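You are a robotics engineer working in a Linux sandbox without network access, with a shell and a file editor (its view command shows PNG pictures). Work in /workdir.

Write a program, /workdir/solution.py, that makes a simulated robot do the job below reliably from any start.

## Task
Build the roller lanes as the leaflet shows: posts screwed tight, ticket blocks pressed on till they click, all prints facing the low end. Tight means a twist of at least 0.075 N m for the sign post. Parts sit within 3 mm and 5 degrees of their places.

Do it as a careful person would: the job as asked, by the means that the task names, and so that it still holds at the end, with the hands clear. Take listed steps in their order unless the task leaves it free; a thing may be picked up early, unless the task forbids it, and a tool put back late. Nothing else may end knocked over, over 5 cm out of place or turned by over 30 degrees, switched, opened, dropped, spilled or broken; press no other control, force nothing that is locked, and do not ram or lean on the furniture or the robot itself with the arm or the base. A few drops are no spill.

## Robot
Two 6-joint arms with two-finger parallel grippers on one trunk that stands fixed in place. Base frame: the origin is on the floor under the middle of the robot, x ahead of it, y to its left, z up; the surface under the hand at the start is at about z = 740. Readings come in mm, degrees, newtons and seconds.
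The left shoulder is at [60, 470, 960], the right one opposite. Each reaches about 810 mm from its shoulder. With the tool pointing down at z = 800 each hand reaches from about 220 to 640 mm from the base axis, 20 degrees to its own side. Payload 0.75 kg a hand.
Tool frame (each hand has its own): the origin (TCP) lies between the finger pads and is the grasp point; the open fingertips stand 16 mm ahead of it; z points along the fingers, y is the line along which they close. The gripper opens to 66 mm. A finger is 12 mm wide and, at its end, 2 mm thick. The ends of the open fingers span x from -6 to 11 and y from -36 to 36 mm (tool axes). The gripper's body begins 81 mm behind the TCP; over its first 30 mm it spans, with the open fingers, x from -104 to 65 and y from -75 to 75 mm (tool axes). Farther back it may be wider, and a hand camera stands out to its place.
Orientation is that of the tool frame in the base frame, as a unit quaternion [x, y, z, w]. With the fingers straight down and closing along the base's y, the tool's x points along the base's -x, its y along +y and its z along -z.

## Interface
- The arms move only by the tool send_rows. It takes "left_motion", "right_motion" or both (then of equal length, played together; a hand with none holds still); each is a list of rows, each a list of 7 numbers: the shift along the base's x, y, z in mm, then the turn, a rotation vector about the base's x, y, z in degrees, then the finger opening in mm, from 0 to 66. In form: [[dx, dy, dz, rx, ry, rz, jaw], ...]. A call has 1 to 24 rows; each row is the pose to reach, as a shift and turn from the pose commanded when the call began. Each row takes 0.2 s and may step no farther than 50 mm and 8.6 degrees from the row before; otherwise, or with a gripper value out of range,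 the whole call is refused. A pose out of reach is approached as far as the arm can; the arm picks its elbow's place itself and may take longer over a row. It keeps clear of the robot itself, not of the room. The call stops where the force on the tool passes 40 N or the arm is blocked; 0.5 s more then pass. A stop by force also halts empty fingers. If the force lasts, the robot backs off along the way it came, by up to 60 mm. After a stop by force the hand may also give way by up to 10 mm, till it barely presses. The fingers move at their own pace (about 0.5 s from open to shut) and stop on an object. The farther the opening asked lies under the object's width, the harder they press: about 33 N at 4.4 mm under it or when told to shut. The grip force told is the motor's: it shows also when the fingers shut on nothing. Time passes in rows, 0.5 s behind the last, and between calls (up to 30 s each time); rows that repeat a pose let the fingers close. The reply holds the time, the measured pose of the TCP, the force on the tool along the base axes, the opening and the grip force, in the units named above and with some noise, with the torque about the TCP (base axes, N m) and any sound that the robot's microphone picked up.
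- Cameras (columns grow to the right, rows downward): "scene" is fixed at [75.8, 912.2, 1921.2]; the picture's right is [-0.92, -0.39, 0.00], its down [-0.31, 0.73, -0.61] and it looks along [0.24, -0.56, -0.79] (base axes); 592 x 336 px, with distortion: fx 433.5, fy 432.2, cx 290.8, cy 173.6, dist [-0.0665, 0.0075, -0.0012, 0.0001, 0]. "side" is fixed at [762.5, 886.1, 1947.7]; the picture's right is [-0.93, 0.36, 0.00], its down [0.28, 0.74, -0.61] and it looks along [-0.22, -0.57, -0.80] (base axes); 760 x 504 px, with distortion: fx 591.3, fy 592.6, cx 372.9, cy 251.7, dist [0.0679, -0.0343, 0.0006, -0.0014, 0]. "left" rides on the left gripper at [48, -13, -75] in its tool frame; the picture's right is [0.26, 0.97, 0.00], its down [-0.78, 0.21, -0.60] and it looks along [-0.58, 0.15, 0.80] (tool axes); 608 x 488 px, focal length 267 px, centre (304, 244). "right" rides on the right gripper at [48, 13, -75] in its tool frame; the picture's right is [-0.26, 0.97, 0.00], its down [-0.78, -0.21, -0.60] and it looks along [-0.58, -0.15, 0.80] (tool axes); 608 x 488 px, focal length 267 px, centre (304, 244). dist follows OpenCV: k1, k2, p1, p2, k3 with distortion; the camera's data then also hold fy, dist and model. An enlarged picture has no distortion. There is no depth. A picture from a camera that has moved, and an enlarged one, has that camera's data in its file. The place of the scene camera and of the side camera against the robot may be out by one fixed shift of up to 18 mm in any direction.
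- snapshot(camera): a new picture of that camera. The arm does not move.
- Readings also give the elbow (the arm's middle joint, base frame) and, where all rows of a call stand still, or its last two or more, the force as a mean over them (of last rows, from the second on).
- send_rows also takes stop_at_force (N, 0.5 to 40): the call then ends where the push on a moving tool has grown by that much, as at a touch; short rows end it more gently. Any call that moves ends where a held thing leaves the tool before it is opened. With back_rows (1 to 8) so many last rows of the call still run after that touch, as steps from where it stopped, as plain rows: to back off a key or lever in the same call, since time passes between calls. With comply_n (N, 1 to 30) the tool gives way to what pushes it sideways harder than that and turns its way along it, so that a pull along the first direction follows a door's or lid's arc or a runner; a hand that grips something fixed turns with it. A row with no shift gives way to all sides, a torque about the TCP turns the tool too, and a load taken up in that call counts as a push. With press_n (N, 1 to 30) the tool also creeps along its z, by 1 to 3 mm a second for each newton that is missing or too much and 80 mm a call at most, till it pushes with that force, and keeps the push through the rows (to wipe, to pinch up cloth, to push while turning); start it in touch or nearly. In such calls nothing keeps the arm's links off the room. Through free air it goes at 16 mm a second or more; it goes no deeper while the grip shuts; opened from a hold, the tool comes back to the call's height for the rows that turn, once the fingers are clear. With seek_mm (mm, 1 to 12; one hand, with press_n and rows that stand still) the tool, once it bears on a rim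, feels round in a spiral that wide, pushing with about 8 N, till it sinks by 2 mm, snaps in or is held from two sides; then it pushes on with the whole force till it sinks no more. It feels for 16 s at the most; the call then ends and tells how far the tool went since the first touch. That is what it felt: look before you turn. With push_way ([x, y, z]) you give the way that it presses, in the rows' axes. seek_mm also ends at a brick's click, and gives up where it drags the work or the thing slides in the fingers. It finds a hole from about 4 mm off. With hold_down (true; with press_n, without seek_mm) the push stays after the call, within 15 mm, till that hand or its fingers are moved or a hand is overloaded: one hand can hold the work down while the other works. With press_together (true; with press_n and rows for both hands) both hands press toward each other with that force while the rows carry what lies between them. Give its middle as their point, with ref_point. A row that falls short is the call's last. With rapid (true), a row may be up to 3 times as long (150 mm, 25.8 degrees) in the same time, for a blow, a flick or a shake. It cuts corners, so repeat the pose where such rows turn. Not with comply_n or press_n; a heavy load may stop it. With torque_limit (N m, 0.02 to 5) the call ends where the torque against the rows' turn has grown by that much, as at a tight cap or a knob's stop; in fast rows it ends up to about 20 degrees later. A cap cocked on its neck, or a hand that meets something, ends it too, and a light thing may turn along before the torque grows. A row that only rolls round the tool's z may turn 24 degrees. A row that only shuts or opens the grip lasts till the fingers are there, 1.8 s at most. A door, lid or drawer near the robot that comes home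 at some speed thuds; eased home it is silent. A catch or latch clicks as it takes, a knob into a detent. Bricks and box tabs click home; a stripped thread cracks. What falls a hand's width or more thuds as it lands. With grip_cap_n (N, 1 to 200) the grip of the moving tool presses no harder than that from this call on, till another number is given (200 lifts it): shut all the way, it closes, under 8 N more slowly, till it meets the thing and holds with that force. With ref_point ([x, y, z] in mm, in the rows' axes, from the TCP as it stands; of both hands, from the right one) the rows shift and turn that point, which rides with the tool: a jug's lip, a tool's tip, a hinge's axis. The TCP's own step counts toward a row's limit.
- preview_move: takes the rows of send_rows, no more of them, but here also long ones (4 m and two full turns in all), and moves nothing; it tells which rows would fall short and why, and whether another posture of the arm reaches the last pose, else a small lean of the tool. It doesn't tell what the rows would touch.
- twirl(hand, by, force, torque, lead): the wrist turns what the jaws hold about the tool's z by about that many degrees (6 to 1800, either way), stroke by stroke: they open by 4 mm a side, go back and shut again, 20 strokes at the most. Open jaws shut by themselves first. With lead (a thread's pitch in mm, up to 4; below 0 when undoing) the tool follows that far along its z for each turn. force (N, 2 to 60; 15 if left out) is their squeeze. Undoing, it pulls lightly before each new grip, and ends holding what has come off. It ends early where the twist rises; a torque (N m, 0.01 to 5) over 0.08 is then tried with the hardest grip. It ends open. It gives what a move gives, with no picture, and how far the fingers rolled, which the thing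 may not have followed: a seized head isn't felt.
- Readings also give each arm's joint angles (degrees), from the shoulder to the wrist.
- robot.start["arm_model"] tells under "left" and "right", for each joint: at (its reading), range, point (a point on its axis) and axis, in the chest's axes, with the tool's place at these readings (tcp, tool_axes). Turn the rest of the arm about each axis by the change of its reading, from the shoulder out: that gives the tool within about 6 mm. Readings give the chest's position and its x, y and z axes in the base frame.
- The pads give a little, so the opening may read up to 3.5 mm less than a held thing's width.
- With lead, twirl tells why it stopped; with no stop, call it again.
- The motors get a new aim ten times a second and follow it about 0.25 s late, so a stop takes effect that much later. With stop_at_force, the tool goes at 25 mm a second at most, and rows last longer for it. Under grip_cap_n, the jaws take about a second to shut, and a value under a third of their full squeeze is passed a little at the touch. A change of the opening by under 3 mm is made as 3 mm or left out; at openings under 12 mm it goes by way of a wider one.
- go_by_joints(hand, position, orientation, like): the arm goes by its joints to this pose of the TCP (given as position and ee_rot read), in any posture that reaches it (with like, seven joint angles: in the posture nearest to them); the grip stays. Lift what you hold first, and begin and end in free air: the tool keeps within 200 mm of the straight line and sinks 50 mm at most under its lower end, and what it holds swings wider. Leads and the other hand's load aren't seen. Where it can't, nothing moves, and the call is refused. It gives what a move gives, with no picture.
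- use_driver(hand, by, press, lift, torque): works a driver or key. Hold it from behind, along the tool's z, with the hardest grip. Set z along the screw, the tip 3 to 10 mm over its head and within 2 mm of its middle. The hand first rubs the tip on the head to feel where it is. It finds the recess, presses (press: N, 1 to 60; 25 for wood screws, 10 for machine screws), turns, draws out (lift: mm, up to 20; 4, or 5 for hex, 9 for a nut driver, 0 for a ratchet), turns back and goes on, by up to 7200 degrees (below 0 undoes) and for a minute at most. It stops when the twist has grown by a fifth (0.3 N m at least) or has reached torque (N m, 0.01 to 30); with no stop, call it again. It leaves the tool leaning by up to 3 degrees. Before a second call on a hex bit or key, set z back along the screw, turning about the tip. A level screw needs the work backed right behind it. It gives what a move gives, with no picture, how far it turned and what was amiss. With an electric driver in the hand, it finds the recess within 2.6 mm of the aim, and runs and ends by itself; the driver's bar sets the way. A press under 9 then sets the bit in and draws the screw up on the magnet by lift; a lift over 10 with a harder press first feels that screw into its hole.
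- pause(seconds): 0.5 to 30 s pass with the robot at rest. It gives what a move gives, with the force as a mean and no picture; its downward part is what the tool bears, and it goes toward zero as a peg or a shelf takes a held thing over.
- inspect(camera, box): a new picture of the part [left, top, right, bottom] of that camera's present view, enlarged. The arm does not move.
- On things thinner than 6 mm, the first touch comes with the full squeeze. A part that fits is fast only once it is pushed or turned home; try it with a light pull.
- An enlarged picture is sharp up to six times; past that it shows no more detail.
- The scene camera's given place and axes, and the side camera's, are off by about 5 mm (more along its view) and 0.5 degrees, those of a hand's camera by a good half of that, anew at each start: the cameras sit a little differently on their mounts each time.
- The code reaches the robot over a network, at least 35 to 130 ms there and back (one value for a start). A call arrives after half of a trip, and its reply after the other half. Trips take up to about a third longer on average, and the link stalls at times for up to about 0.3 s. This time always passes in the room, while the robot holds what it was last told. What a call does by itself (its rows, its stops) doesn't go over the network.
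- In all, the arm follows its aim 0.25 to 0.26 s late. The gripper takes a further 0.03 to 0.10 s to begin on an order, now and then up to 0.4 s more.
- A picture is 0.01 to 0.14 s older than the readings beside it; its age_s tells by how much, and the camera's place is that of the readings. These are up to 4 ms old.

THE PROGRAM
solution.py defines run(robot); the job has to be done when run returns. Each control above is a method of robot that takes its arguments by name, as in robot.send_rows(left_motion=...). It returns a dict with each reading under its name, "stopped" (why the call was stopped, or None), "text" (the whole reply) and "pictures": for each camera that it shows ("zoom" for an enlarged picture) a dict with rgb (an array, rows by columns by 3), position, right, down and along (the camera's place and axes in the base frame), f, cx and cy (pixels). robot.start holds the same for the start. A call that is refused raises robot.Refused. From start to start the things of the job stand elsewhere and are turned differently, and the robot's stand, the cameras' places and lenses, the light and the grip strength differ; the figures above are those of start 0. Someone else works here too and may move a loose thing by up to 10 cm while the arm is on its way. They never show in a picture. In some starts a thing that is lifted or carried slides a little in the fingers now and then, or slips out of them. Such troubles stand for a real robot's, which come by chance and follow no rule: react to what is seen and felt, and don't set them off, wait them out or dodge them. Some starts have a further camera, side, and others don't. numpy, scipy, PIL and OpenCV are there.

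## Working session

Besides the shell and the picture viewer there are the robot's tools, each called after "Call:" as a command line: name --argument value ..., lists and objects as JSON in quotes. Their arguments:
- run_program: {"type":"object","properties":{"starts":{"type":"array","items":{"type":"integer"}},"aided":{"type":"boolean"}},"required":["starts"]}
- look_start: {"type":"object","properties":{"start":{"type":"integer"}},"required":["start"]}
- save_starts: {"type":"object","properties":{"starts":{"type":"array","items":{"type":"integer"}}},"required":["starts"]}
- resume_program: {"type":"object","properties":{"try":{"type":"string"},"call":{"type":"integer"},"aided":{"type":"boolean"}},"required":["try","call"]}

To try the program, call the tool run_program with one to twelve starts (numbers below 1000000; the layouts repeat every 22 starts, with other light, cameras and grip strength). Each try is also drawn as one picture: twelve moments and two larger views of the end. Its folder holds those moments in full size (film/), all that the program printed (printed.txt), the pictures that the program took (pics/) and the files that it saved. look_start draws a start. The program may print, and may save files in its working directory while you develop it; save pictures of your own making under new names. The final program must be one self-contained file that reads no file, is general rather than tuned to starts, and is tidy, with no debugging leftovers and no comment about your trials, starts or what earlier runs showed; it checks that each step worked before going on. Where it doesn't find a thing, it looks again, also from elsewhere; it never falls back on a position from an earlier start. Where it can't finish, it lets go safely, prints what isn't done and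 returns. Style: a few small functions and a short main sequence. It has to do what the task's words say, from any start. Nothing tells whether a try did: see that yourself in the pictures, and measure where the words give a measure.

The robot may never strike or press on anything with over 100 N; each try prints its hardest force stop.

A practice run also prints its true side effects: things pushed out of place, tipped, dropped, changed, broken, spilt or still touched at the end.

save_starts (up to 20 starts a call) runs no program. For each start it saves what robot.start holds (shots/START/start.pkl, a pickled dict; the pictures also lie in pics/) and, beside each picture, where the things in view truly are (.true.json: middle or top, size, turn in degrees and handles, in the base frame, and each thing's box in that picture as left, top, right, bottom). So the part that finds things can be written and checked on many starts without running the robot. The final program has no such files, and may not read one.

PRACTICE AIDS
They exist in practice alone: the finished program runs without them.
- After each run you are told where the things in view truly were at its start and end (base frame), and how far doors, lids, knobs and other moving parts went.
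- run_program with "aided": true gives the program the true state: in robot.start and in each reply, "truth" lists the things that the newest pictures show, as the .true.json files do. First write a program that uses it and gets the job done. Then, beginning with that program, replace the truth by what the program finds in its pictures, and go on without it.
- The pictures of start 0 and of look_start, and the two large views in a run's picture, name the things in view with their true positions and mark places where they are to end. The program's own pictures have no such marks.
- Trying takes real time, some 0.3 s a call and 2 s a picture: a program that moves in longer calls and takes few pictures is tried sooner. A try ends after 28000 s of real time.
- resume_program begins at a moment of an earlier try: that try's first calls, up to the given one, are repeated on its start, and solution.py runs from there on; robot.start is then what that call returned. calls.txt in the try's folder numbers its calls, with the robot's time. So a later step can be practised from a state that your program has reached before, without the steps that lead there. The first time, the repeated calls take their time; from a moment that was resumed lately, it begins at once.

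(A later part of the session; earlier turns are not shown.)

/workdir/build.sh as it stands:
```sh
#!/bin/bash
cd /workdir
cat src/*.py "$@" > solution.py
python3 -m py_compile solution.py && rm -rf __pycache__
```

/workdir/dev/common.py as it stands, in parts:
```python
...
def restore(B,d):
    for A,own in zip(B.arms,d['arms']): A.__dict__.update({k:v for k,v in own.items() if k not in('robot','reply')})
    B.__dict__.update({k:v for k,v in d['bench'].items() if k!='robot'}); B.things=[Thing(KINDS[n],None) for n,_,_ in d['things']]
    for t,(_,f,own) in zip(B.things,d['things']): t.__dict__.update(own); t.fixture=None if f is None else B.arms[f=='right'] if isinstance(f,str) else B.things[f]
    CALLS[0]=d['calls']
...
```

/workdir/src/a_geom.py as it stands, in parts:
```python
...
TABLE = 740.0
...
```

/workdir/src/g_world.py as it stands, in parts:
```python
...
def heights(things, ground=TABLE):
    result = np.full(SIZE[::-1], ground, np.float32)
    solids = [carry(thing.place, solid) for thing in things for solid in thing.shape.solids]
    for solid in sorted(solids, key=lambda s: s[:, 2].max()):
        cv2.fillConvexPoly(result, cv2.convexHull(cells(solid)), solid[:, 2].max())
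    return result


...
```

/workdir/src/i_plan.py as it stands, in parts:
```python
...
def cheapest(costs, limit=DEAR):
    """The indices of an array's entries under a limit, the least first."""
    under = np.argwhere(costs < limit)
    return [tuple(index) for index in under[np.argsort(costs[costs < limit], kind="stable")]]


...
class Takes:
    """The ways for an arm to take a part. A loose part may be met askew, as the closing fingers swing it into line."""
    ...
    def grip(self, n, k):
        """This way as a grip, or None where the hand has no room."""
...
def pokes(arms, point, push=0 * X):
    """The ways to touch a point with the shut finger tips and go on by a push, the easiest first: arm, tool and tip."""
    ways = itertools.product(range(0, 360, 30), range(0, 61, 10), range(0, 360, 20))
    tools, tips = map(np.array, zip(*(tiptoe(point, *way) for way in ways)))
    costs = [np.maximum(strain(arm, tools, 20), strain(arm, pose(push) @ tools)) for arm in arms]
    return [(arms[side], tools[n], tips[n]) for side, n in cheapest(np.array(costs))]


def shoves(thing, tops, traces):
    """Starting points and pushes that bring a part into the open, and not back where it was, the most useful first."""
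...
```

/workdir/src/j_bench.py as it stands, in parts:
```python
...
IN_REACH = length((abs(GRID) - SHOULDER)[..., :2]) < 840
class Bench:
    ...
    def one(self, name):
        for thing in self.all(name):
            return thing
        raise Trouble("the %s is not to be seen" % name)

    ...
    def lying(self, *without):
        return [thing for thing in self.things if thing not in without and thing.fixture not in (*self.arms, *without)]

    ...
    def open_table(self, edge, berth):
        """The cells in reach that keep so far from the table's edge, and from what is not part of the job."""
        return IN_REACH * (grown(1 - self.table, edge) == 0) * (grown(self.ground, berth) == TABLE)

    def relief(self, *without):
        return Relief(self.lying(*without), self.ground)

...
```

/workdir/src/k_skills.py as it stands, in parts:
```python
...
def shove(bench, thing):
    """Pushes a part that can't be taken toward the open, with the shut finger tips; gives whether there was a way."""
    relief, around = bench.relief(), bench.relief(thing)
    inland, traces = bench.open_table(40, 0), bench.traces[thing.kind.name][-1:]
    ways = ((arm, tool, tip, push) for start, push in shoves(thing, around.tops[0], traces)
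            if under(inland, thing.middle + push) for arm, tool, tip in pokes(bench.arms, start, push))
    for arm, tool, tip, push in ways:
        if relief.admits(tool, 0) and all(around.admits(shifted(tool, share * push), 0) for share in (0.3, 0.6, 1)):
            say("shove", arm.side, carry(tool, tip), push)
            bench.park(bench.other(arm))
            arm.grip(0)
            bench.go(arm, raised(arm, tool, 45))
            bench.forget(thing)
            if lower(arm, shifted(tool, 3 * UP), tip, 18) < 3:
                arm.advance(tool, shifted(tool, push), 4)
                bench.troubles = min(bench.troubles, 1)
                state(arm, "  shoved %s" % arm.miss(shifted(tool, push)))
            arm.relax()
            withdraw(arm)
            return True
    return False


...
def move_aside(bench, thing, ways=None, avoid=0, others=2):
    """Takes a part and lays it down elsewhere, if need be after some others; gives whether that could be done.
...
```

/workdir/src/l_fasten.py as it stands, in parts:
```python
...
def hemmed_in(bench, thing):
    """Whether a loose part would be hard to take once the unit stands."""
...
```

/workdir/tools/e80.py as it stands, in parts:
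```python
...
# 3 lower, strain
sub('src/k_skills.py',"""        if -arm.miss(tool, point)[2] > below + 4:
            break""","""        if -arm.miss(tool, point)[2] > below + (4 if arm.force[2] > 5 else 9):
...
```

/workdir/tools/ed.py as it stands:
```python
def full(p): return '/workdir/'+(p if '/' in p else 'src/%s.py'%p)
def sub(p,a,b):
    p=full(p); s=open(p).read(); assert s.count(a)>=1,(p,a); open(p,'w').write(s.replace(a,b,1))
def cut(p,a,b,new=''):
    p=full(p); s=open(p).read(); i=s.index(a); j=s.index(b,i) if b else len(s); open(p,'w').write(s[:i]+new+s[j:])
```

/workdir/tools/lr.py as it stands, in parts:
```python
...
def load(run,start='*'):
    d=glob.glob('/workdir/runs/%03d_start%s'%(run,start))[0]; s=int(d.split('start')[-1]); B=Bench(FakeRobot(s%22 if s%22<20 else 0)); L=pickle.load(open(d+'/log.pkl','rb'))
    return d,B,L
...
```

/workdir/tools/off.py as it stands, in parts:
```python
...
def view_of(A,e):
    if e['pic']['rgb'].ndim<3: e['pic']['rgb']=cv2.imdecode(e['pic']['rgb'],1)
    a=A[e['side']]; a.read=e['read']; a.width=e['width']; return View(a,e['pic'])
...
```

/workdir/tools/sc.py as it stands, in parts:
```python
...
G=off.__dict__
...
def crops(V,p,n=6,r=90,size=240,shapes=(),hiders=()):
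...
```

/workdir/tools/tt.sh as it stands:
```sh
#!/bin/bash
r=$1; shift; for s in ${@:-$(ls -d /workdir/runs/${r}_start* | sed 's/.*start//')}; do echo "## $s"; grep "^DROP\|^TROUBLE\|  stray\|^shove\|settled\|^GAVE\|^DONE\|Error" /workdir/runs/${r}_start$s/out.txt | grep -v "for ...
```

View /workdir/tmp/m.jpg

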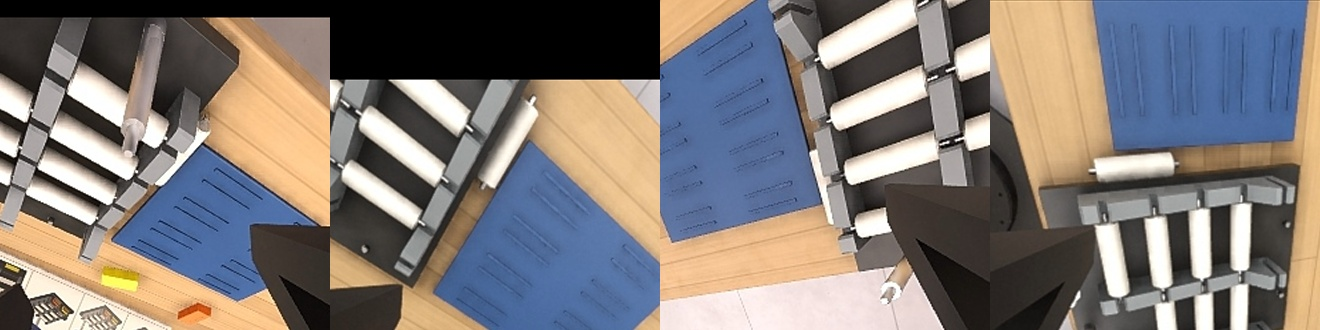

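```bash
cd /workdir/tools; python3 - <<'E'
from ed import *
cut('k_skills','    inland, traces = bench.open_table(40, 0)','    for arm, tool, tip, push in ways:','''    bounds, traces = np.where(bench.open_table(25, 0), around.tops[0], TABLE + 99), bench.traces[thing.kind.name][-1:]
    ways = ((arm, tool, tip, push) for start, push in shoves(thing, bounds, traces)
            for arm, tool, tip in pokes(bench.arms, start, push))
''')
E
cat > t162.py <<'E'
from sc import *
d,B,L=load(51,27)
for f in sorted(glob.glob(d+'/ck*.pkl'))[-9:]:
    restore(B,f)
    for t in B.things:
        if t.stray:
            b=np.where(B.open_table(25, 0), B.relief(t).tops[0], TABLE + 99); print(b.dtype,t.middle,[(s.round(),p.round()) for s,p in shoves(t,b,B.traces['roller'][-1:])][:3])
E
python3 t162.py; cat ../dev/chaos.py; cat dryall.sh; cd ..; ./build.sh dev/common.py dev/chaos.py; (while true; do echo $(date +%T) $(free -m | awk '/Mem/{print $3}') $(ps -eo rss,comm --sort=-rss | sed -n 2,4p); sleep 120; done > tmp/mem.txt 2>&1 &) 
```

```text
LIMIT[0]=14
DICE=np.random.default_rng(int(START)+1000); DROP=[None]; DROPS=[0]; ODDS={'post':.25,'rail':.2,'roller':.15,'stop':.3,'yellow block':.25,'orange block':.25,'header':.4}
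_pick=pick
def pick(B,thing,grip):
    again=thing.stray or B.troubles; _pick(B,thing,grip)
    DROP[0]=thing if not again and DICE.uniform()<ODDS[thing.kind.name] and DROPS[0]<5 else None
_swing=Arm.swing
def swing(A,*goals,**k):
    if DROP[0] is None or DROP[0].fixture is not A: return _swing(A,*goals,**k)
    follow=A.follow; share=DICE.uniform(.35,1.1); A.follow=lambda path:follow(path[:int(share*len(path))+1])
    try: _swing(A,*goals,**k)
    finally: del A.follow
    say('DROP',DROP[0].kind.name,DROP[0].middle,'deck',carry(inverse(BENCH[0].one('deck').place),DROP[0].middle)); DROP[0]=None; DROPS[0]+=1
    A.grip(min(A.width+14,66)); A.grip(0); raise Trouble('dropped for practice')
Arm.swing=swing
#!/bin/bash
cd /workdir/tools
A=(); B=(); i=0; for s in ${@:-$(seq 0 19)}; do if ((i%2)); then B+=($s); else A+=($s); fi; i=$((i+1)); done
(OMP_NUM_THREADS=1 OPENBLAS_NUM_THREADS=1 timeout 560 python3 dry.py ${A[@]} > ../tmp/dry_a.txt 2>&1 & OMP_NUM_THREADS=1 OPENBLAS_NUM_THREADS=1 timeout 560 python3 dry.py ${B[@]} > ../tmp/dry_b.txt 2>&1; wait)
cat ../tmp/dry_a.txt ../tmp/dry_b.txt | grep -v '^spot' | cut -c1-220
```

```bash
cd /workdir/tools; sed -i 's/\[-9:\]//' t162.py; python3 t162.py | tail -7 | sed 's/array//g; s/\.[,]//g; s/  */ /g' | cut -c1-200; grep -c . ../runs/051_start27/out.txt; ./tt.sh 051 27 | cut -c600-1500
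```

```text
float32 [433.57 -23.62 769.83] [(([ 379 -109 765.]), ([50 60 0.])), (([ 380 -130 765.]), ([39 68 0.])), (([ 390 -133 765.]), ([27 73 0.]))]
float32 [433.57 -23.62 769.83] [(([ 379 -109 765.]), ([50 60 0.])), (([ 380 -130 765.]), ([39 68 0.])), (([ 390 -133 765.]), ([27 73 0.]))]
float32 [398.46 -55.12 772.07] [(([345 -69 768.]), ([77 14 0.])), (([346 -73 768.]), ([73 27 0.])), (([449 -53 768.]), ([-72 13 0.]))]
float32 [398.46 -55.12 772.07] [(([345 -69 768.]), ([77 14 0.])), (([346 -73 768.]), ([73 27 0.])), (([449 -53 768.]), ([-72 13 0.]))]
778

46 ] [78 0. 0.]|T the roller lay badly | stray roller 0.91 [448 133 750] [ 0.06 0.91 0.87 -2.05]|shove left [503 128 746] [-76 13 0. ]|T the roller lay badly | stray roller 0.85 [394 133 750] [ 0.16 0.85 0.85 -2.05]|shove left [339 130 746] [76 13 0. ]|T the roller lay badly |GAVE UP|
```

Call:
run_program --starts '[146,147,148,149,150,151,152,153]' --aided true

```text
start 146: the program ran to its end; ended at 2609 s after 1368 calls; force stops 0; side effects: lanes ticket on the floor; picture: runs/052_start146/film.png
truly, at the start (base frame, mm): lane deck middle [466.0, 0.0, 756.0], turned -96.0 degrees; side rail middle [392.0, -221.0, 778.0], turned -63.0 degrees; side rail middle [415.0, -266.0, 778.0], turned -63.0 degrees; side rail middle [438.0, -310.0, 778.0], turned -63.0 degrees; roller middle [328.0, 395.0, 757.0], turned -94.0 degrees; roller middle [399.0, 336.0, 757.0], turned -89.0 degrees; roller middle [277.0, 187.0, 751.0], turned -120.0 degrees; roller middle [536.0, 284.0, 756.0], turned 22.0 degrees; roller middle [642.0, 371.0, 751.0], turned 9.0 degrees; roller middle [401.0, 212.0, 757.0], turned -89.0 degrees; roller middle [453.0, 213.0, 757.0], turned -89.0 degrees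; roller middle [505.0, 214.0, 757.0], turned -89.0 degrees; front stop middle [401.0, -425.0, 774.0], turned -63.0 degrees; front stop middle [445.0, -402.0, 774.0], turned -63.0 degrees; header sign middle [685.0, -115.0, 765.0], turned -110.0 degrees; sign post middle [501.0, -346.0, 815.0], turned -63.0 degrees
truly, at the end (base frame, mm): lane deck middle [466.0, 0.0, 756.0], turned -96.0 degrees; side rail middle [455.0, -96.0, 784.0], turned -96.0 degrees; side rail middle [476.0, 95.0, 784.0], turned -96.0 degrees; side rail middle [466.0, 0.0, 783.0], turned -96.0 degrees; roller middle [400.0, -43.0, 780.0], turned 84.0 degrees; roller middle [449.0, -48.0, 785.0], turned -96.0 degrees; roller middle [497.0, -53.0, 790.0], turned 84.0 degrees; roller middle [458.0, 48.0, 785.0], turned 84.0 degrees; roller middle [412.0, 53.0, 780.0], turned -96.0 degrees; roller middle [555.0, 37.0, 795.0], turned 84.0 degrees; roller middle [507.0, 42.0, 790.0], turned -96.0 degrees; roller middle [544.0, -58.0, 795.0], turned -96.0 degrees; front stop middle [400.0, -425.0, 774.0], turned -63.0 degrees; front stop middle [445.0, -402.0, 774.0], turned -63.0 degrees; header sign middle [525.0, -563.0, 765.0], turned -110.0 degrees; sign post middle [586.0, -62.0, 821.0], turned 24.0 degrees
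Not done: set orange block, set stop, set stop, set header
GAVE UP

start 147: the program ran to its end; ended at 3160 s after 1654 calls; force stops 0; side effects: none; picture: runs/052_start147/film.png
truly, at the start (base frame, mm): lane deck middle [512.0, -65.0, 756.0], turned -91.0 degrees; side rail middle [412.0, -251.0, 778.0], turned -93.0 degrees; side rail middle [409.0, -301.0, 778.0], turned -93.0 degrees; side rail middle [407.0, -351.0, 778.0], turned -93.0 degrees; roller middle [661.0, 333.0, 751.0], turned -179.0 degrees; roller middle [324.0, 254.0, 751.0], turned -173.0 degrees; roller middle [335.0, 341.0, 751.0], turned 111.0 degrees; roller middle [548.0, 302.0, 757.0], turned -90.0 degrees; roller middle [432.0, 132.0, 757.0], turned -171.0 degrees; roller middle [320.0, 95.0, 751.0], turned -103.0 degrees; roller middle [417.0, 377.0, 755.0], turned -87.0 degrees; roller middle [651.0, 166.0, 751.0], turned -117.0 degrees; front stop middle [318.0, -432.0, 774.0], turned -93.0 degrees; front stop middle [368.0, -435.0, 774.0], turned -93.0 degrees; header sign middle [606.0, -402.0, 765.0], turned 115.0 degrees; sign post middle [444.0, -413.0, 815.0], turned -93.0 degrees
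truly, at the end (base frame, mm): lane deck middle [446.0, -93.0, 756.0], turned -91.0 degrees; side rail middle [445.0, -189.0, 783.0], turned -91.0 degrees; side rail middle [446.0, -93.0, 783.0], turned -91.0 degrees; side rail middle [448.0, 3.0, 783.0], turned -91.0 degrees; roller middle [387.0, -45.0, 780.0], turned 89.0 degrees; roller middle [483.0, -46.0, 790.0], turned -91.0 degrees; roller middle [436.0, -44.0, 785.0], turned -91.0 degrees; roller middle [434.0, -139.0, 785.0], turned -91.0 degrees; roller middle [530.0, -140.0, 795.0], turned -91.0 degrees; roller middle [531.0, -45.0, 795.0], turned -91.0 degrees; roller middle [481.0, -140.0, 790.0], turned 89.0 degrees; roller middle [386.0, -139.0, 780.0], turned -90.0 degrees; front stop middle [352.0, -139.0, 797.0], turned 89.0 degrees; front stop middle [353.0, -43.0, 797.0], turned -91.0 degrees; header sign middle [570.0, -95.0, 886.0], turned -91.0 degrees; sign post middle [571.0, -143.0, 821.0], turned 177.0 degrees
DONE 7

start 148: the program ran to its end; ended at 3391 s after 1727 calls; force stops 0; side effects: none; picture: runs/052_start148/film.png
truly, at the start (base frame, mm): lane deck middle [530.0, -18.0, 756.0], turned -83.0 degrees; side rail middle [437.0, -191.0, 778.0], turned -92.0 degrees; side rail middle [435.0, -241.0, 778.0], turned -92.0 degrees; side rail middle [434.0, -291.0, 778.0], turned -92.0 degrees; roller middle [322.0, 393.0, 751.0], turned 89.0 degrees; roller middle [324.0, 204.0, 751.0], turned 175.0 degrees; roller middle [711.0, 307.0, 751.0], turned 150.0 degrees; roller middle [548.0, 352.0, 757.0], turned -90.0 degrees; roller middle [319.0, 59.0, 751.0], turned 99.0 degrees; roller middle [342.0, 266.0, 754.0], turned 25.0 degrees; roller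 middle [496.0, 228.0, 757.0], turned -90.0 degrees; roller middle [681.0, 163.0, 751.0], turned -166.0 degrees; front stop middle [346.0, -373.0, 774.0], turned -92.0 degrees; front stop middle [396.0, -374.0, 774.0], turned -92.0 degrees; header sign middle [717.0, -335.0, 765.0], turned 145.0 degrees; sign post middle [472.0, -352.0, 815.0], turned -92.0 degrees
truly, at the end (base frame, mm): lane deck middle [444.0, 19.0, 756.0], turned -86.0 degrees; side rail middle [437.0, 115.0, 784.0], turned -86.0 degrees; side rail middle [444.0, 19.0, 783.0], turned -86.0 degrees; side rail middle [451.0, -77.0, 783.0], turned -86.0 degrees; roller middle [381.0, 64.0, 780.0], turned -86.0 degrees; roller middle [532.0, -24.0, 795.0], turned -86.0 degrees; roller middle [388.0, -34.0, 780.0], turned 94.0 degrees; roller middle [429.0, 68.0, 785.0], turned -86.0 degrees; roller middle [483.0, -27.0, 790.0], turned 94.0 degrees; roller middle [477.0, 71.0, 790.0], turned 94.0 degrees; roller middle [525.0, 72.0, 795.0], turned 94.0 degrees; roller middle [436.0, -32.0, 785.0], turned -86.0 degrees; front stop middle [371.0, 58.0, 791.0], turned 158.0 degrees; front stop middle [354.0, -37.0, 797.0], turned 94.0 degrees; header sign middle [717.0, -335.0, 765.0], turned 145.0 degrees; sign post middle [566.0, 76.0, 821.0], turned -64.0 degrees
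Not done: set stop, set header
GAVE UP

start 149: the program ran to its end; ended at 2257 s after 1154 calls; force stops 0; side effects: none; picture: runs/052_start149/film.png
truly, at the start (base frame, mm): lane deck middle [447.0, 118.0, 756.0], turned -93.0 degrees; side rail middle [473.0, -128.0, 778.0], turned -101.0 degrees; side rail middle [464.0, -177.0, 778.0], turned -101.0 degrees; side rail middle [454.0, -226.0, 778.0], turned -101.0 degrees; roller middle [322.0, 406.0, 751.0], turned -58.0 degrees; roller middle [351.0, 511.0, 755.0], turned -10.0 degrees; roller middle [522.0, 566.0, 751.0], turned -10.0 degrees; roller middle [677.0, 252.0, 751.0], turned 92.0 degrees; roller middle [652.0, 474.0, 751.0], turned 70.0 degrees; roller middle [444.0, 328.0, 757.0], turned -90.0 degrees; roller middle [496.0, 328.0, 757.0], turned -90.0 degrees; roller middle [548.0, 328.0, 757.0], turned -90.0 degrees; front stop middle [355.0, -293.0, 774.0], turned -101.0 degrees; front stop middle [404.0, -303.0, 774.0], turned -101.0 degrees; header sign middle [757.0, -298.0, 765.0], turned -71.0 degrees; sign post middle [482.0, -292.0, 815.0], turned -101.0 degrees
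truly, at the end (base frame, mm): lane deck middle [448.0, 118.0, 756.0], turned -93.0 degrees; side rail middle [444.0, 23.0, 784.0], turned -93.0 degrees; side rail middle [448.0, 118.0, 783.0], turned -93.0 degrees; side rail middle [453.0, 214.0, 784.0], turned -93.0 degrees; roller middle [486.0, 163.0, 790.0], turned 87.0 degrees; roller middle [535.0, 161.0, 795.0], turned -93.0 degrees; roller middle [530.0, 66.0, 795.0], turned 87.0 degrees; roller middle [387.0, 73.0, 780.0], turned 87.0 degrees; roller middle [482.0, 67.0, 790.0], turned -93.0 degrees; roller middle [435.0, 70.0, 785.0], turned -93.0 degrees; roller middle [438.0, 165.0, 785.0], turned -93.0 degrees; roller middle [391.0, 167.0, 780.0], turned -93.0 degrees; front stop middle [354.0, -294.0, 774.0], turned -101.0 degrees; front stop middle [403.0, -303.0, 774.0], turned -101.0 degrees; header sign middle [624.0, -466.0, 765.0], turned -71.0 degrees; sign post middle [572.0, 64.0, 821.0], turned -18.0 degrees
Not done: set orange block, set stop, set stop, set header
GAVE UP

start 150: the program ran to its end; ended at 2231 s after 1192 calls; force stops 0; side effects: none; picture: runs/052_start150/film.png
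truly, at the start (base frame, mm): lane deck middle [515.0, 10.0, 756.0], turned 102.0 degrees; side rail middle [474.0, -183.0, 778.0], turned -89.0 degrees; side rail middle [475.0, -233.0, 778.0], turned -89.0 degrees; side rail middle [477.0, -283.0, 778.0], turned -89.0 degrees; roller middle [392.0, 352.0, 757.0], turned -90.0 degrees; roller middle [387.0, 462.0, 751.0], turned 165.0 degrees; roller middle [526.0, 353.0, 757.0], turned 91.0 degrees; roller middle [469.0, 210.0, 757.0], turned 99.0 degrees; roller middle [318.0, 35.0, 751.0], turned -87.0 degrees; roller middle [317.0, 207.0, 751.0], turned -48.0 degrees; roller middle [311.0, 330.0, 751.0], turned -112.0 degrees; roller middle [619.0, 226.0, 751.0], turned 63.0 degrees; front stop middle [394.0, -370.0, 774.0], turned -89.0 degrees; front stop middle [444.0, -369.0, 774.0], turned -89.0 degrees; header sign middle [723.0, -318.0, 765.0], turned 33.0 degrees; sign post middle [518.0, -342.0, 815.0], turned -89.0 degrees
truly, at the end (base frame, mm): lane deck middle [417.0, -3.0, 756.0], turned 89.0 degrees; side rail middle [418.0, 93.0, 784.0], turned 89.0 degrees; side rail middle [416.0, -99.0, 784.0], turned 90.0 degrees; side rail middle [418.0, -3.0, 783.0], turned 90.0 degrees; roller middle [335.0, 47.0, 795.0], turned 90.0 degrees; roller middle [477.0, -52.0, 780.0], turned -91.0 degrees; roller middle [479.0, 43.0, 780.0], turned 89.0 degrees; roller middle [430.0, 43.0, 785.0], turned 90.0 degrees; roller middle [429.0, -51.0, 785.0], turned 89.0 degrees; roller middle [382.0, 44.0, 790.0], turned 90.0 degrees; roller middle [381.0, -52.0, 790.0], turned 89.0 degrees; roller middle [334.0, -51.0, 795.0], turned -91.0 degrees; front stop middle [394.0, -370.0, 774.0], turned -89.0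 degrees; front stop middle [444.0, -369.0, 774.0], turned -89.0 degrees; header sign middle [723.0, -318.0, 765.0], turned 33.0 degrees; sign post middle [291.0, -50.0, 821.0], turned -47.0 degrees
Not done: set yellow block, set orange block, set stop, set stop, set header
GAVE UP

start 151: the program ran to its end; ended at 2254 s after 922 calls; force stops 1, the hardest at 42 N; side effects: none; picture: runs/052_start151/film.png
truly, at the start (base frame, mm): lane deck middle [489.0, -122.0, 756.0], turned -86.0 degrees; side rail middle [484.0, -292.0, 778.0], turned -88.0 degrees; side rail middle [486.0, -342.0, 778.0], turned -88.0 degrees; side rail middle [488.0, -392.0, 778.0], turned -88.0 degrees; roller middle [338.0, 300.0, 751.0], turned 91.0 degrees; roller middle [667.0, 213.0, 751.0], turned 176.0 degrees; roller middle [484.0, 319.0, 756.0], turned -116.0 degrees; roller middle [311.0, 268.0, 751.0], turned -98.0 degrees; roller middle [452.0, 12.0, 751.0], turned -155.0 degrees; roller middle [305.0, 113.0, 751.0], turned -57.0 degrees; roller middle [679.0, 141.0, 751.0], turned 153.0 degrees; roller middle [575.0, 314.0, 756.0], turned 36.0 degrees; front stop middle [406.0, -480.0, 774.0], turned -88.0 degrees; front stop middle [456.0, -478.0, 774.0], turned -88.0 degrees; header sign middle [569.0, -617.0, 765.0], turned 157.0 degrees; sign post middle [530.0, -450.0, 815.0], turned -88.0 degrees
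truly, at the end (base frame, mm): lane deck middle [456.0, -129.0, 756.0], turned -88.0 degrees; side rail middle [484.0, -292.0, 778.0], turned -88.0 degrees; side rail middle [486.0, -342.0, 778.0], turned -88.0 degrees; side rail middle [488.0, -392.0, 778.0], turned -88.0 degrees; roller middle [338.0, 300.0, 751.0], turned 91.0 degrees; roller middle [667.0, 213.0, 751.0], turned 176.0 degrees; roller middle [386.0, -670.0, 751.0], turned -134.0 degrees; roller middle [311.0, 268.0, 751.0], turned -98.0 degrees; roller middle [452.0, 12.0, 751.0], turned -155.0 degrees; roller middle [305.0, 113.0, 751.0], turned -57.0 degrees; roller middle [679.0, 141.0, 751.0], turned 153.0 degrees; roller middle [575.0, 314.0, 756.0], turned 36.0 degrees; front stop middle [406.0, -480.0, 774.0], turned -88.0 degrees; front stop middle [456.0, -478.0, 774.0], turned -88.0 degrees; header sign middle [569.0, -617.0, 765.0], turned 157.0 degrees; sign post middle [569.0, -85.0, 820.0], turned 2.0 degrees
Not done: set post, set rail, set rail, set rail, set roller, set roller, set roller, set roller, set roller, set roller, set roller, set roller, set yellow block, set orange block, set stop, set stop, set header
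GAVE UP

start 152: the program ran to its end; ended at 3979 s after 2002 calls; force stops 0; side effects: none; picture: runs/052_start152/film.png
truly, at the start (base frame, mm): lane deck middle [409.0, 143.0, 756.0], turned -78.0 degrees; side rail middle [397.0, -55.0, 778.0], turned -90.0 degrees; side rail middle [398.0, -105.0, 778.0], turned -90.0 degrees; side rail middle [398.0, -155.0, 778.0], turned -90.0 degrees; roller middle [342.0, 502.0, 757.0], turned -90.0 degrees; roller middle [296.0, 613.0, 751.0], turned 43.0 degrees; roller middle [590.0, 573.0, 751.0], turned -148.0 degrees; roller middle [498.0, 502.0, 757.0], turned -90.0 degrees; roller middle [288.0, 269.0, 751.0], turned -15.0 degrees; roller middle [406.0, 636.0, 751.0], turned -41.0 degrees; roller middle [446.0, 378.0, 757.0], turned -90.0 degrees; roller middle [675.0, 97.0, 751.0], turned 173.0 degrees; front stop middle [313.0, -240.0, 774.0], turned -90.0 degrees; front stop middle [363.0, -240.0, 774.0], turned -90.0 degrees; header sign middle [701.0, -235.0, 765.0], turned 59.0 degrees; sign post middle [438.0, -215.0, 815.0], turned -90.0 degrees
truly, at the end (base frame, mm): lane deck middle [408.0, 144.0, 756.0], turned -78.0 degrees; side rail middle [409.0, 144.0, 783.0], turned -78.0 degrees; side rail middle [389.0, 238.0, 783.0], turned -78.0 degrees; side rail middle [428.0, 50.0, 783.0], turned -78.0 degrees; roller middle [360.0, 84.0, 780.0], turned 102.0 degrees; roller middle [481.0, 207.0, 795.0], turned -78.0 degrees; roller middle [434.0, 197.0, 790.0], turned -78.0 degrees; roller middle [501.0, 113.0, 795.0], turned 102.0 degrees; roller middle [340.0, 180.0, 780.0], turned -78.0 degrees; roller middle [406.0, 94.0, 785.0], turned -78.0 degrees;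 roller middle [454.0, 104.0, 790.0], turned 102.0 degrees; roller middle [387.0, 187.0, 785.0], turned -78.0 degrees; front stop middle [307.0, 173.0, 797.0], turned -78.0 degrees; front stop middle [327.0, 79.0, 797.0], turned 102.0 degrees; header sign middle [531.0, 170.0, 886.0], turned -78.0 degrees; sign post middle [522.0, 217.0, 821.0], turned 105.0 degrees
DONE 9

start 153: the program ran to its end; ended at 2487 s after 1315 calls; force stops 0; side effects: lanes ticket on the floor; picture: runs/052_start153/film.png
truly, at the start (base frame, mm): lane deck middle [526.0, 44.0, 756.0], turned -92.0 degrees; side rail middle [496.0, -126.0, 778.0], turned -85.0 degrees; side rail middle [500.0, -175.0, 778.0], turned -85.0 degrees; side rail middle [504.0, -225.0, 778.0], turned -85.0 degrees; roller middle [380.0, 345.0, 751.0], turned -73.0 degrees; roller middle [650.0, 505.0, 751.0], turned -176.0 degrees; roller middle [726.0, 382.0, 751.0], turned -135.0 degrees; roller middle [515.0, 534.0, 751.0], turned -170.0 degrees; roller middle [444.0, 271.0, 757.0], turned -92.0 degrees; roller middle [496.0, 270.0, 757.0], turned -92.0 degrees; roller middle [623.0, 310.0, 757.0], turned 94.0 degrees; roller middle [443.0, 443.0, 757.0], turned 0.0 degrees; front stop middle [427.0, -317.0, 774.0], turned -85.0 degrees; front stop middle [476.0, -313.0, 774.0], turned -85.0 degrees; header sign middle [788.0, -303.0, 765.0], turned 176.0 degrees; sign post middle [549.0, -282.0, 815.0], turned -85.0 degrees
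truly, at the end (base frame, mm): lane deck middle [462.0, 72.0, 756.0], turned -92.0 degrees; side rail middle [458.0, -24.0, 783.0], turned -92.0 degrees; side rail middle [462.0, 72.0, 783.0], turned -92.0 degrees; side rail middle [466.0, 168.0, 784.0], turned -92.0 degrees; roller middle [548.0, 115.0, 795.0], turned -92.0 degrees; roller middle [545.0, 20.0, 795.0], turned 87.0 degrees; roller middle [401.0, 25.0, 780.0], turned 87.0 degrees; roller middle [500.0, 118.0, 790.0], turned -92.0 degrees; roller middle [453.0, 120.0, 785.0], turned 88.0 degrees; roller middle [497.0, 21.0, 790.0], turned -93.0 degrees; roller middle [405.0, 121.0, 780.0], turned 87.0 degrees; roller middle [449.0, 23.0, 785.0], turned 87.0 degrees; front stop middle [426.0, -317.0, 774.0], turned -85.0 degrees; front stop middle [476.0, -313.0, 774.0], turned -85.0 degrees; header sign middle [464.0, -509.0, 765.0], turned -89.0 degrees; sign post middle [586.0, 19.0, 821.0], turned -123.0 degrees
Not done: set orange block, set stop, set stop, set header
GAVE UP
```

```bash
cd /workdir/tools; awk 'NR%4==0' ../tmp/mem.txt | tail -12; ./tt.sh 052 | sed 's/ \[[-0-9. ]*\]|/|/g'
```

```text
00:48:36 3365 621860 python3.13 614204 python3.13 523584 python3.13
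00:56:36 2638 416520 python3.13 377104 python3.13 363896 python3.13
01:04:36 2994 552024 python3.13 432820 python3.13 410556 python3.13
01:12:37 3133 652656 python3.13 449068 python3.13 424452 python3.13
01:20:37 3270 635528 python3.13 443680 python3.13 442408 python3.13
01:28:37 1630 446948 python3.13 394752 python3.13 355760 python3.13
01:36:37 1240 428836 python3.13 305128 python3.13 296292 python3.13
01:44:37 1040 467112 python3.13 293000 python3.13 16880 python3.13
01:52:37 636 333060 python3.13 16768 python3.13 14460 process_api
## 146
DROP rail [333 -0.03 981] deck| stray rail 0.92 [360 11 775]|DROP roller [458 196 846] deck|DROP yellow block [479 146 851] deck| stray yellow block 0.93 [468 125 751]|DROP orange block [307 4.69 985] deck| stray orange block -0.28 [324 -42 766]|T no orange block is to be found | stray orange block 0.32 [323 -32 767]| stray orange block -1.07 [327 -44 762]| stray header 0.91 [ 520 -568 762]|T no orange block is to be found | stray orange block -0.92 [326 -34 762]| stray orange block 0.24 [316 -42 786]|T no orange block is to be found | stray orange block -1.02 [327 -30 760]| stray orange block 0.40 [319 -44 784]|T no orange block is to be found |GAVE UP|
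## 147
T the right arm was stopped: stopped in row 4 (right hand): the held thing left the tool|T the right arm was stopped: stopped in row 4 (right hand): the held thing left the tool| stray rail 0.87 [ 411 -249 784]|T the left arm was stopped: stopped in row 7 (left hand): the held thing left the tool|DROP roller [476 157 879] deck|T the left arm was stopped: stopped in row 4 (left hand): the held thing left the tool| settled [ 0.69 -0.47 2.48] 25|T the yellow block doesn't sit well | stray yellow block 1.01 [322 -31 783]|DROP orange block [486 69 818] deck|DONE troubles 7|
## 148
DROP post [565 75 859] deck|DROP roller [453 166 855] deck| stray roller 0.81 [470 146 754 ]|T the left arm was stopped: stopped in row 5 (left hand): the held thing left the tool| stray roller 0.88 [472 145 751]| settled [-0.44 0.64 1.83] 25| settled [-0.77 0.18 -0. ] 26|T the roller lay badly |DROP stop [380 18 917] deck| stray stop 0.49 [330 61 801]|T no stop is to be found | stray stop 0.75 [338 53 816]|T something is in the way to the stop | stray stop 0.66 [373 -47 801 ]| stray stop 0.38 [366 43 809]| stray stop 0.60 [356 43 798]|T the fingers missed the stop | stray stop 0.58 [372 -50 796]| stray stop 0.69 [373 -44 795]|T the stop is not where it was |GAVE UP|
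## 149
 stray header 0.78 [ 739 -308 763 ]| stray header 0.74 [ 749 -305 765]|DROP roller [465 157 884] deck| stray header 0.68 [ 755 -302 765]| stray roller 0.76 [454 158 808]| settled [-1.09 1.58 -0.84] 24|T the orange block is out of reach | stray header 0.68 [ 754 -301 766]|T the orange block is out of reach |T the orange block is out of reach |T the orange block is out of reach |T the orange block is out of reach |GAVE UP|
## 150
DROP rail [413 -98 825 ] deck| stray rail 0.88 [413 -98 800 ]| settled [-2.08 1.17 0.89] 23|DROP yellow block [321 1.23 985] deck| stray yellow block 0.70 [776 59 770]| stray yellow block 0.66 [782 56 770]|T no yellow block is to be found | stray yellow block 0.99 [281 -0.07 775]|T the yellow block lay badly |T the yellow block lay badly |T the yellow block lay badly |GAVE UP|
## 151
 stray roller 0.90 [491 314 757]| stray roller 0.87 [490 315 758]| stray roller 0.77 [317 265 752]| stray roller 0.76 [344 295 752]|T the left arm was stopped: stopped in row 9 (left hand): the force on the tool passed its limit at 42 N (the | stray roller 0.91 [455 7.38 753]| stray roller 0.78 [318 265 751]| stray roller 0.73 [345 296 751]|DROP post [570 -91 942] deck| stray roller 0.90 [454 7.04 753]| stray roller 0.80 [317 264 753]| stray post 0.44 [430 -13 772]|T no post is to be found | stray roller 0.88 [454 7.24 752]| stray post 0.47 [438 -16 769 ]| stray post 0.26 [581 -88 824]|T no post is to be found | stray roller 0.87 [456 7.62 752] [-0.09 0.15 0.1 0.16 -0.17 -0.11 -0.08 -0.1 0.86 0.72 0.78 0.67 0.77 0.87 0.| stray roller 0.75 [317 265 752]| stray roller 0.70 [345 296 751]| stray post 0.47 [430 -13 770 ]| stray post 0.25 [ 527 -515 815]|T no post is to be found | stray roller 0.88 [455 6.8 753]| stray roller 0.80 [317 265 752]| stray roller 0.77 [345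 296 751]| stray post 0.59 [437 -19 770 ]| stray post 0.52 [587 -86 822]| stray post 0.33 [582 -88 820]|T no post is to be found |GAVE UP|
## 152
 settled [0.07 0.28 1.25] 24|DROP header [ 494 -384 866] deck| stray roller 0.84 [287 270 753]|T the right arm was stopped: stopped in row 4 (right hand): the held thing left the tool| stray roller 0.86 [287 271 753]| stray post 0.74 [ 467 -169 797]|T the post doesn't go in | stray roller 0.87 [286 271 753]| stray post 0.71 [525 661 747]|DROP rail [435 16 863] deck| stray roller 0.86 [287 271 753]| stray rail 0.87 [398 9.07 780]|DROP rail [297 -14 950] deck| stray roller 0.85 [287 271 752]| stray rail 0.93 [338 -17 770]|T the roller is not where it was | stray roller 0.82 [287 270 752]|DROP orange block [512 178 927] deck|T the right arm was stopped: stopped in row 14 (right hand): the held thing left the tool| stray header 0.77 [ 401 -326 761]| stray header 0.84 [ 404 -327 759]|T the right arm was stopped: stopped in row 8 (right hand): the held thing left the tool| stray header 0.93 [ 406 -332 758]|DONE troubles 9|
## 153
 stray header 0.75 [ 788 -304 756]| stray header 0.88 [ 787 -306 763]|DROP yellow block [459 608 789] deck|T the roller is not where it was | settled [-0.55 -0.16 -1.17] 23|DROP orange block [317 -2.07 991] deck| stray orange block -1.02 [325 22 761]|T no orange block is to be found | stray orange block -1.15 [325 32 760]| stray orange block -1.27 [327 26 761]|T no orange block is to be found | stray orange block 0.38 [320 38 769]| stray orange block -1.10 [327 23 762]|T no orange block is to be found | stray orange block -1.09 [325 21 761]| stray orange block 0.31 [319 22 777]|T no orange block is to be found |GAVE UP|
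```

```bash
cd /workdir/tools; grep "locate orange\|locate yellow\|marks\|^plan .*block\|TROUBLE\|^spot" ../runs/052_start149/out.txt | cut -c1-150; cat > t163.py <<'E'
from sc import *
d,B,L=load(52,149); restore(B,sorted(glob.glob(d+'/tr*.pkl'))[-1]); t=B.one('orange block'); print(t.place,t.stray,B.traces)
P=[e for e in L if e['kind']=='pic']; A=dict(zip(('left','right'),B.arms)); V=[view_of(A,e) for e in P[-18:]]
im=np.dstack([B.table*80+40*IN_REACH,(B.ground-TABLE)*3,(heights(B.lying())-TABLE)*3]).clip(0,255).astype(np.uint8)
cv2.imwrite('../tmp/m.jpg',np.vstack([crops(V,t.middle,4,150,300),np.pad(im.transpose(1,0,2)[::-1,::-1][:360],((0,0),(0,350),(0,0)))]))
E
python3 t163.py
```

```text
  locate yellow block 1.22@331,332
  locate orange block 1.19@652,47
TROUBLE dropped for practice [('build', 2306), ('install', 2002), ('insert', 1810), ('go', 1394), ('travel', 1296), ('swing', 2452)]
  locate yellow block 1.20@331,333
  locate orange block 1.12@652,48
  marks [ 2.  0. -2.  0.]
plan yellow block [330.35 333.4  748.43] 5.6 left [0 0] [  22.37   10.4    16.    -10.68 -122.05  122.05]
  marks [ 2.  0. -2.  0.]
TROUBLE the orange block is out of reach [('build', 2306), ('install', 1999)]
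  locate orange block 1.13@651,48
spot 2.640348180549671 0.6403481805496711 [448.99 115.81 761.    -0.    -0.   -93.09] [448.99 115.81 761.    -0.    -0.   -93.09]
  marks [ 2.  0. -2.  0.]
TROUBLE the orange block is out of reach [('build', 2306), ('install', 1999)]
  locate orange block 1.13@652,47
spot 2.5687168366730133 0.5687168366730133 [449.13 116.   761.    -0.    -0.   -93.08] [449.13 116.   761.    -0.    -0.   -93.08]
  marks [ 2.  0. -2.  0.]
TROUBLE the orange block is out of reach [('build', 2306), ('install', 1999)]
  locate orange block 1.11@652,47
spot 2.5947635755931797 0.5947635755931797 [448.9  115.39 761.    -0.    -0.   -93.05] [448.9  115.39 761.    -0.    -0.   -93.05]
  marks [ 2.  0. -2.  0.]
TROUBLE the orange block is out of reach [('build', 2306), ('install', 1999)]
  locate orange block 1.19@653,48
spot 2.485657764412511 0.48565776441251085 [448.85 115.83 761.    -0.    -0.   -93.11] [448.85 115.83 761.    -0.    -0.   -93.11]
  marks [ 2.  0. -2.  0.]
TROUBLE the orange block is out of reach [('build', 2306), ('install', 1999)]
[[ -0.66  -0.01   0.75 642.54]
 [  0.75  -0.     0.66  40.19]
 [ -0.     1.     0.01 746.67]
 [  0.     0.     0.     1.  ]] False {'yellow block': [], 'orange block': [], 'header': [array([ 619.65, -469.92,  765.12])], 'roller': [array([465.52, 158.05, 885.36])], 'rail': [], 'post': [], 'stop': []}
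```

View /workdir/tmp/m.jpg

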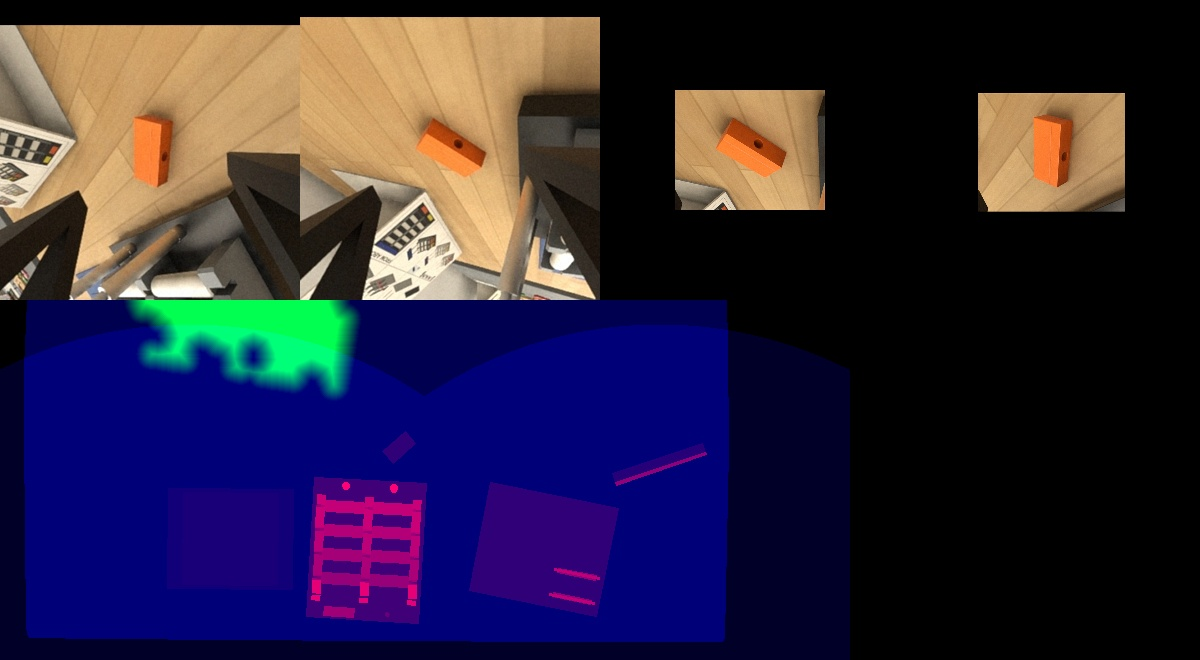

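```bash
cd /workdir/tools; sed -n '/^def working_poses/,/^def take_hold/p' ../src/l_fasten.py | sed -n '11,50p'; grep -H "^plan orange\|^spot" ../runs/0*_start{17,39,61,83,105,127}/out.txt 2>/dev/null | cut -c9-170; grep "^spot\|^plan" ../runs/052_start149/out.txt | head -4; cat > t164.py <<'E'
from sc import *
G['say']=lambda *a:print(*a,flush=True)
d,B,L=load(52,149); restore(B,sorted(glob.glob(d+'/ck*.pkl'))[1]); t=B.one('orange block'); print(t.middle,hemmed_in(B,t))
for A in B.arms:
    T=Takes(A,t,B.relief(t),True); c=cheapest(T.costs,20); ok=[(n,k) for n,k in c[:400] if T.grip(n,k)]; print(A.side,len(c),[round(T.costs[x],1) for x in c[:3]],len(ok),[(round(T.costs[x],1),T.nudges[x[0]]) for x in ok[:3]])
G['pick']=lambda *a:1/0
try: print(move_aside(B,t))
except ZeroDivisionError: print('picks')
E
python3 t164.py
```

```text
        built.append(Thing(kind, seat, deck))


def sweep(start, end):
    return filled(cells(np.vstack([carry(where, DECK.solids[0]) for where in (start, end)])))


def best_spot(bench):
    """The pose near its own in which the deck's hardest seat is easiest to fill and far parts have room."""
    deck = bench.one("deck")
    here, poses = deck.place, list(working_poses(bench))
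    standing = heights(bench.all("mat") + bench.all("holder"), bench.ground) > TABLE
    blocked = grown(np.uint8(standing | (bench.table == 0)), 5) * (1 - sweep(here, here))
    far = [thing for thing in bench.loose() if length((thing.middle - bench.nearer(thing).shoulder)[:2]) > 660]

    def hardest(where):
        gaps = [DECK.distance(carry(inverse(where) @ thing.place, thing.shape.cloud)).min() for thing in far]
        seats = [min((strain(arm, shifted(where, 6 * X) @ tools, lift) + costs).min() for arm in bench.arms)
                 for tools, costs, lift in poses]
        return max([*seats, 6 - min(gaps, default=60) / 10])

    best, askance = (hardest(here) - 2, here), (yaw_of(here) + 45) % 90 - 45
    for step in sorted(itertools.product(range(-130, -20, 6), range(-96, 97, 12), (0, -askance)), key=length):
        there, toll = shifted(here @ flat(0, 0, 0, step[2]), (*step[:2], 0)), length(step) / 80
        if toll + 1 < best[0] and not (blocked * sweep(here, there)).any():
            best = min(best, (hardest(there) + toll, there), key=lambda spot: spot[0])
    say("spot", hardest(here), best[0], step_of(here), step_of(best[1]))
    return best[1]


def take_hold(bench, peg, part, by):
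031_start17/out.txt:spot 2.5257450703941116 0.5257450703941116 [447.18 114.37 761.    -0.    -0.   -93.08] [447.18 114.37 761.    -0.    -0.   -93.08]
031_start17/out.txt:plan orange block [651.1   47.22 749.5 ] 4.9 left [0 0] [ 23.16  14.03  16.    85.99 -31.3  -31.3 ]
031_start17/out.txt:plan orange block [443.24 626.74 748.42] 3.8 left [0 0] [ -17.45   11.27   16.    -10.68  122.05 -122.05]
042_start83/out.txt:spot 2.449787106458399 0.44978710645839914 [447.94 114.63 761.    -0.    -0.   -93.07] [447.94 114.63 761.    -0.    -0.   -93.07]
042_start83/out.txt:plan orange block [652.71  47.41 749.03] 5.3 left [0 0] [ 23.16  14.03  16.    85.99 -31.3  -31.3 ]
042_start83/out.txt:plan orange block [439.61 649.52 746.82] 4.3 left [0 0] [ -15.5    11.     16.     -0.    127.28 -127.28]
044_start105/out.txt:spot 2.5033623593477556 0.5033623593477556 [447.89 114.02 761.    -0.    -0.   -93.12] [447.89 114.02 761.    -0.    -0.   -93.12]
044_start105/out.txt:plan orange block [652.07  46.58 749.41] 5.3 left [0 0] [ 23.16  14.03  16.    85.99 -31.3  -31.3 ]
044_start105/out.txt:plan orange block [443.08 627.36 748.42] 4.4 left [0 0] [-22.37  10.4   16.    89.75   7.85   7.85]
045_start105/out.txt:spot 2.463834580760738 0.463834580760738 [447.69 114.37 761.    -0.    -0.   -93.09] [447.69 114.37 761.    -0.    -0.   -93.09]
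046_start127/out.txt:spot 2.407240654165028 0.4072406541650282 [447.22 114.22 761.    -0.    -0.   -93.23] [447.22 114.22 761.    -0.    -0.   -93.23]
047_start127/out.txt:spot 2.4556245215876347 0.45562452158763467 [447.61 114.55 761.    -0.    -0.   -93.1 ] [447.61 114.55 761.    -0.    -0.   -93.1 ]
048_start127/out.txt:spot 2.4642796857601383 0.46427968576013834 [448.16 114.54 761.    -0.    -0.   -93.12] [448.16 114.54 761.    -0.    -0.   -93.12]
plan post [ 469.02 -348.75  815.5 ] 5.7 right [0 0] [  -4.47   -2.58   95.95 -161.14  -43.18  -43.18]
plan post [ 479.84 -294.25  815.5 ] 4.2 right [0 0] [ -1.49  -2.59  75.77 -66.74 115.6   31.12]
plan rail [ 451.44 -227.2   783.75] 5.1 right [0 0] [   0.     16.67   30.08  110.4  -110.4    29.58]
plan rail [ 462.09 -179.03  783.75] 5.4 right [0 0] [   0.     16.67   30.08  110.4  -110.4    29.58]
[652.46  47.98 749.12] True
left 621 [np.float64(2.7), np.float64(2.7), np.float64(2.9)] 4 [(np.float64(3.4), array([15,  0])), (np.float64(3.4), array([0, 0])), (np.float64(3.8), array([15,  0]))]
right 0 [] 0 []
plan orange block [652.46  47.98 749.12] 5.2 left [0 0] [ 23.16  14.03  16.    85.99 -31.3  -31.3 ]
picks
```

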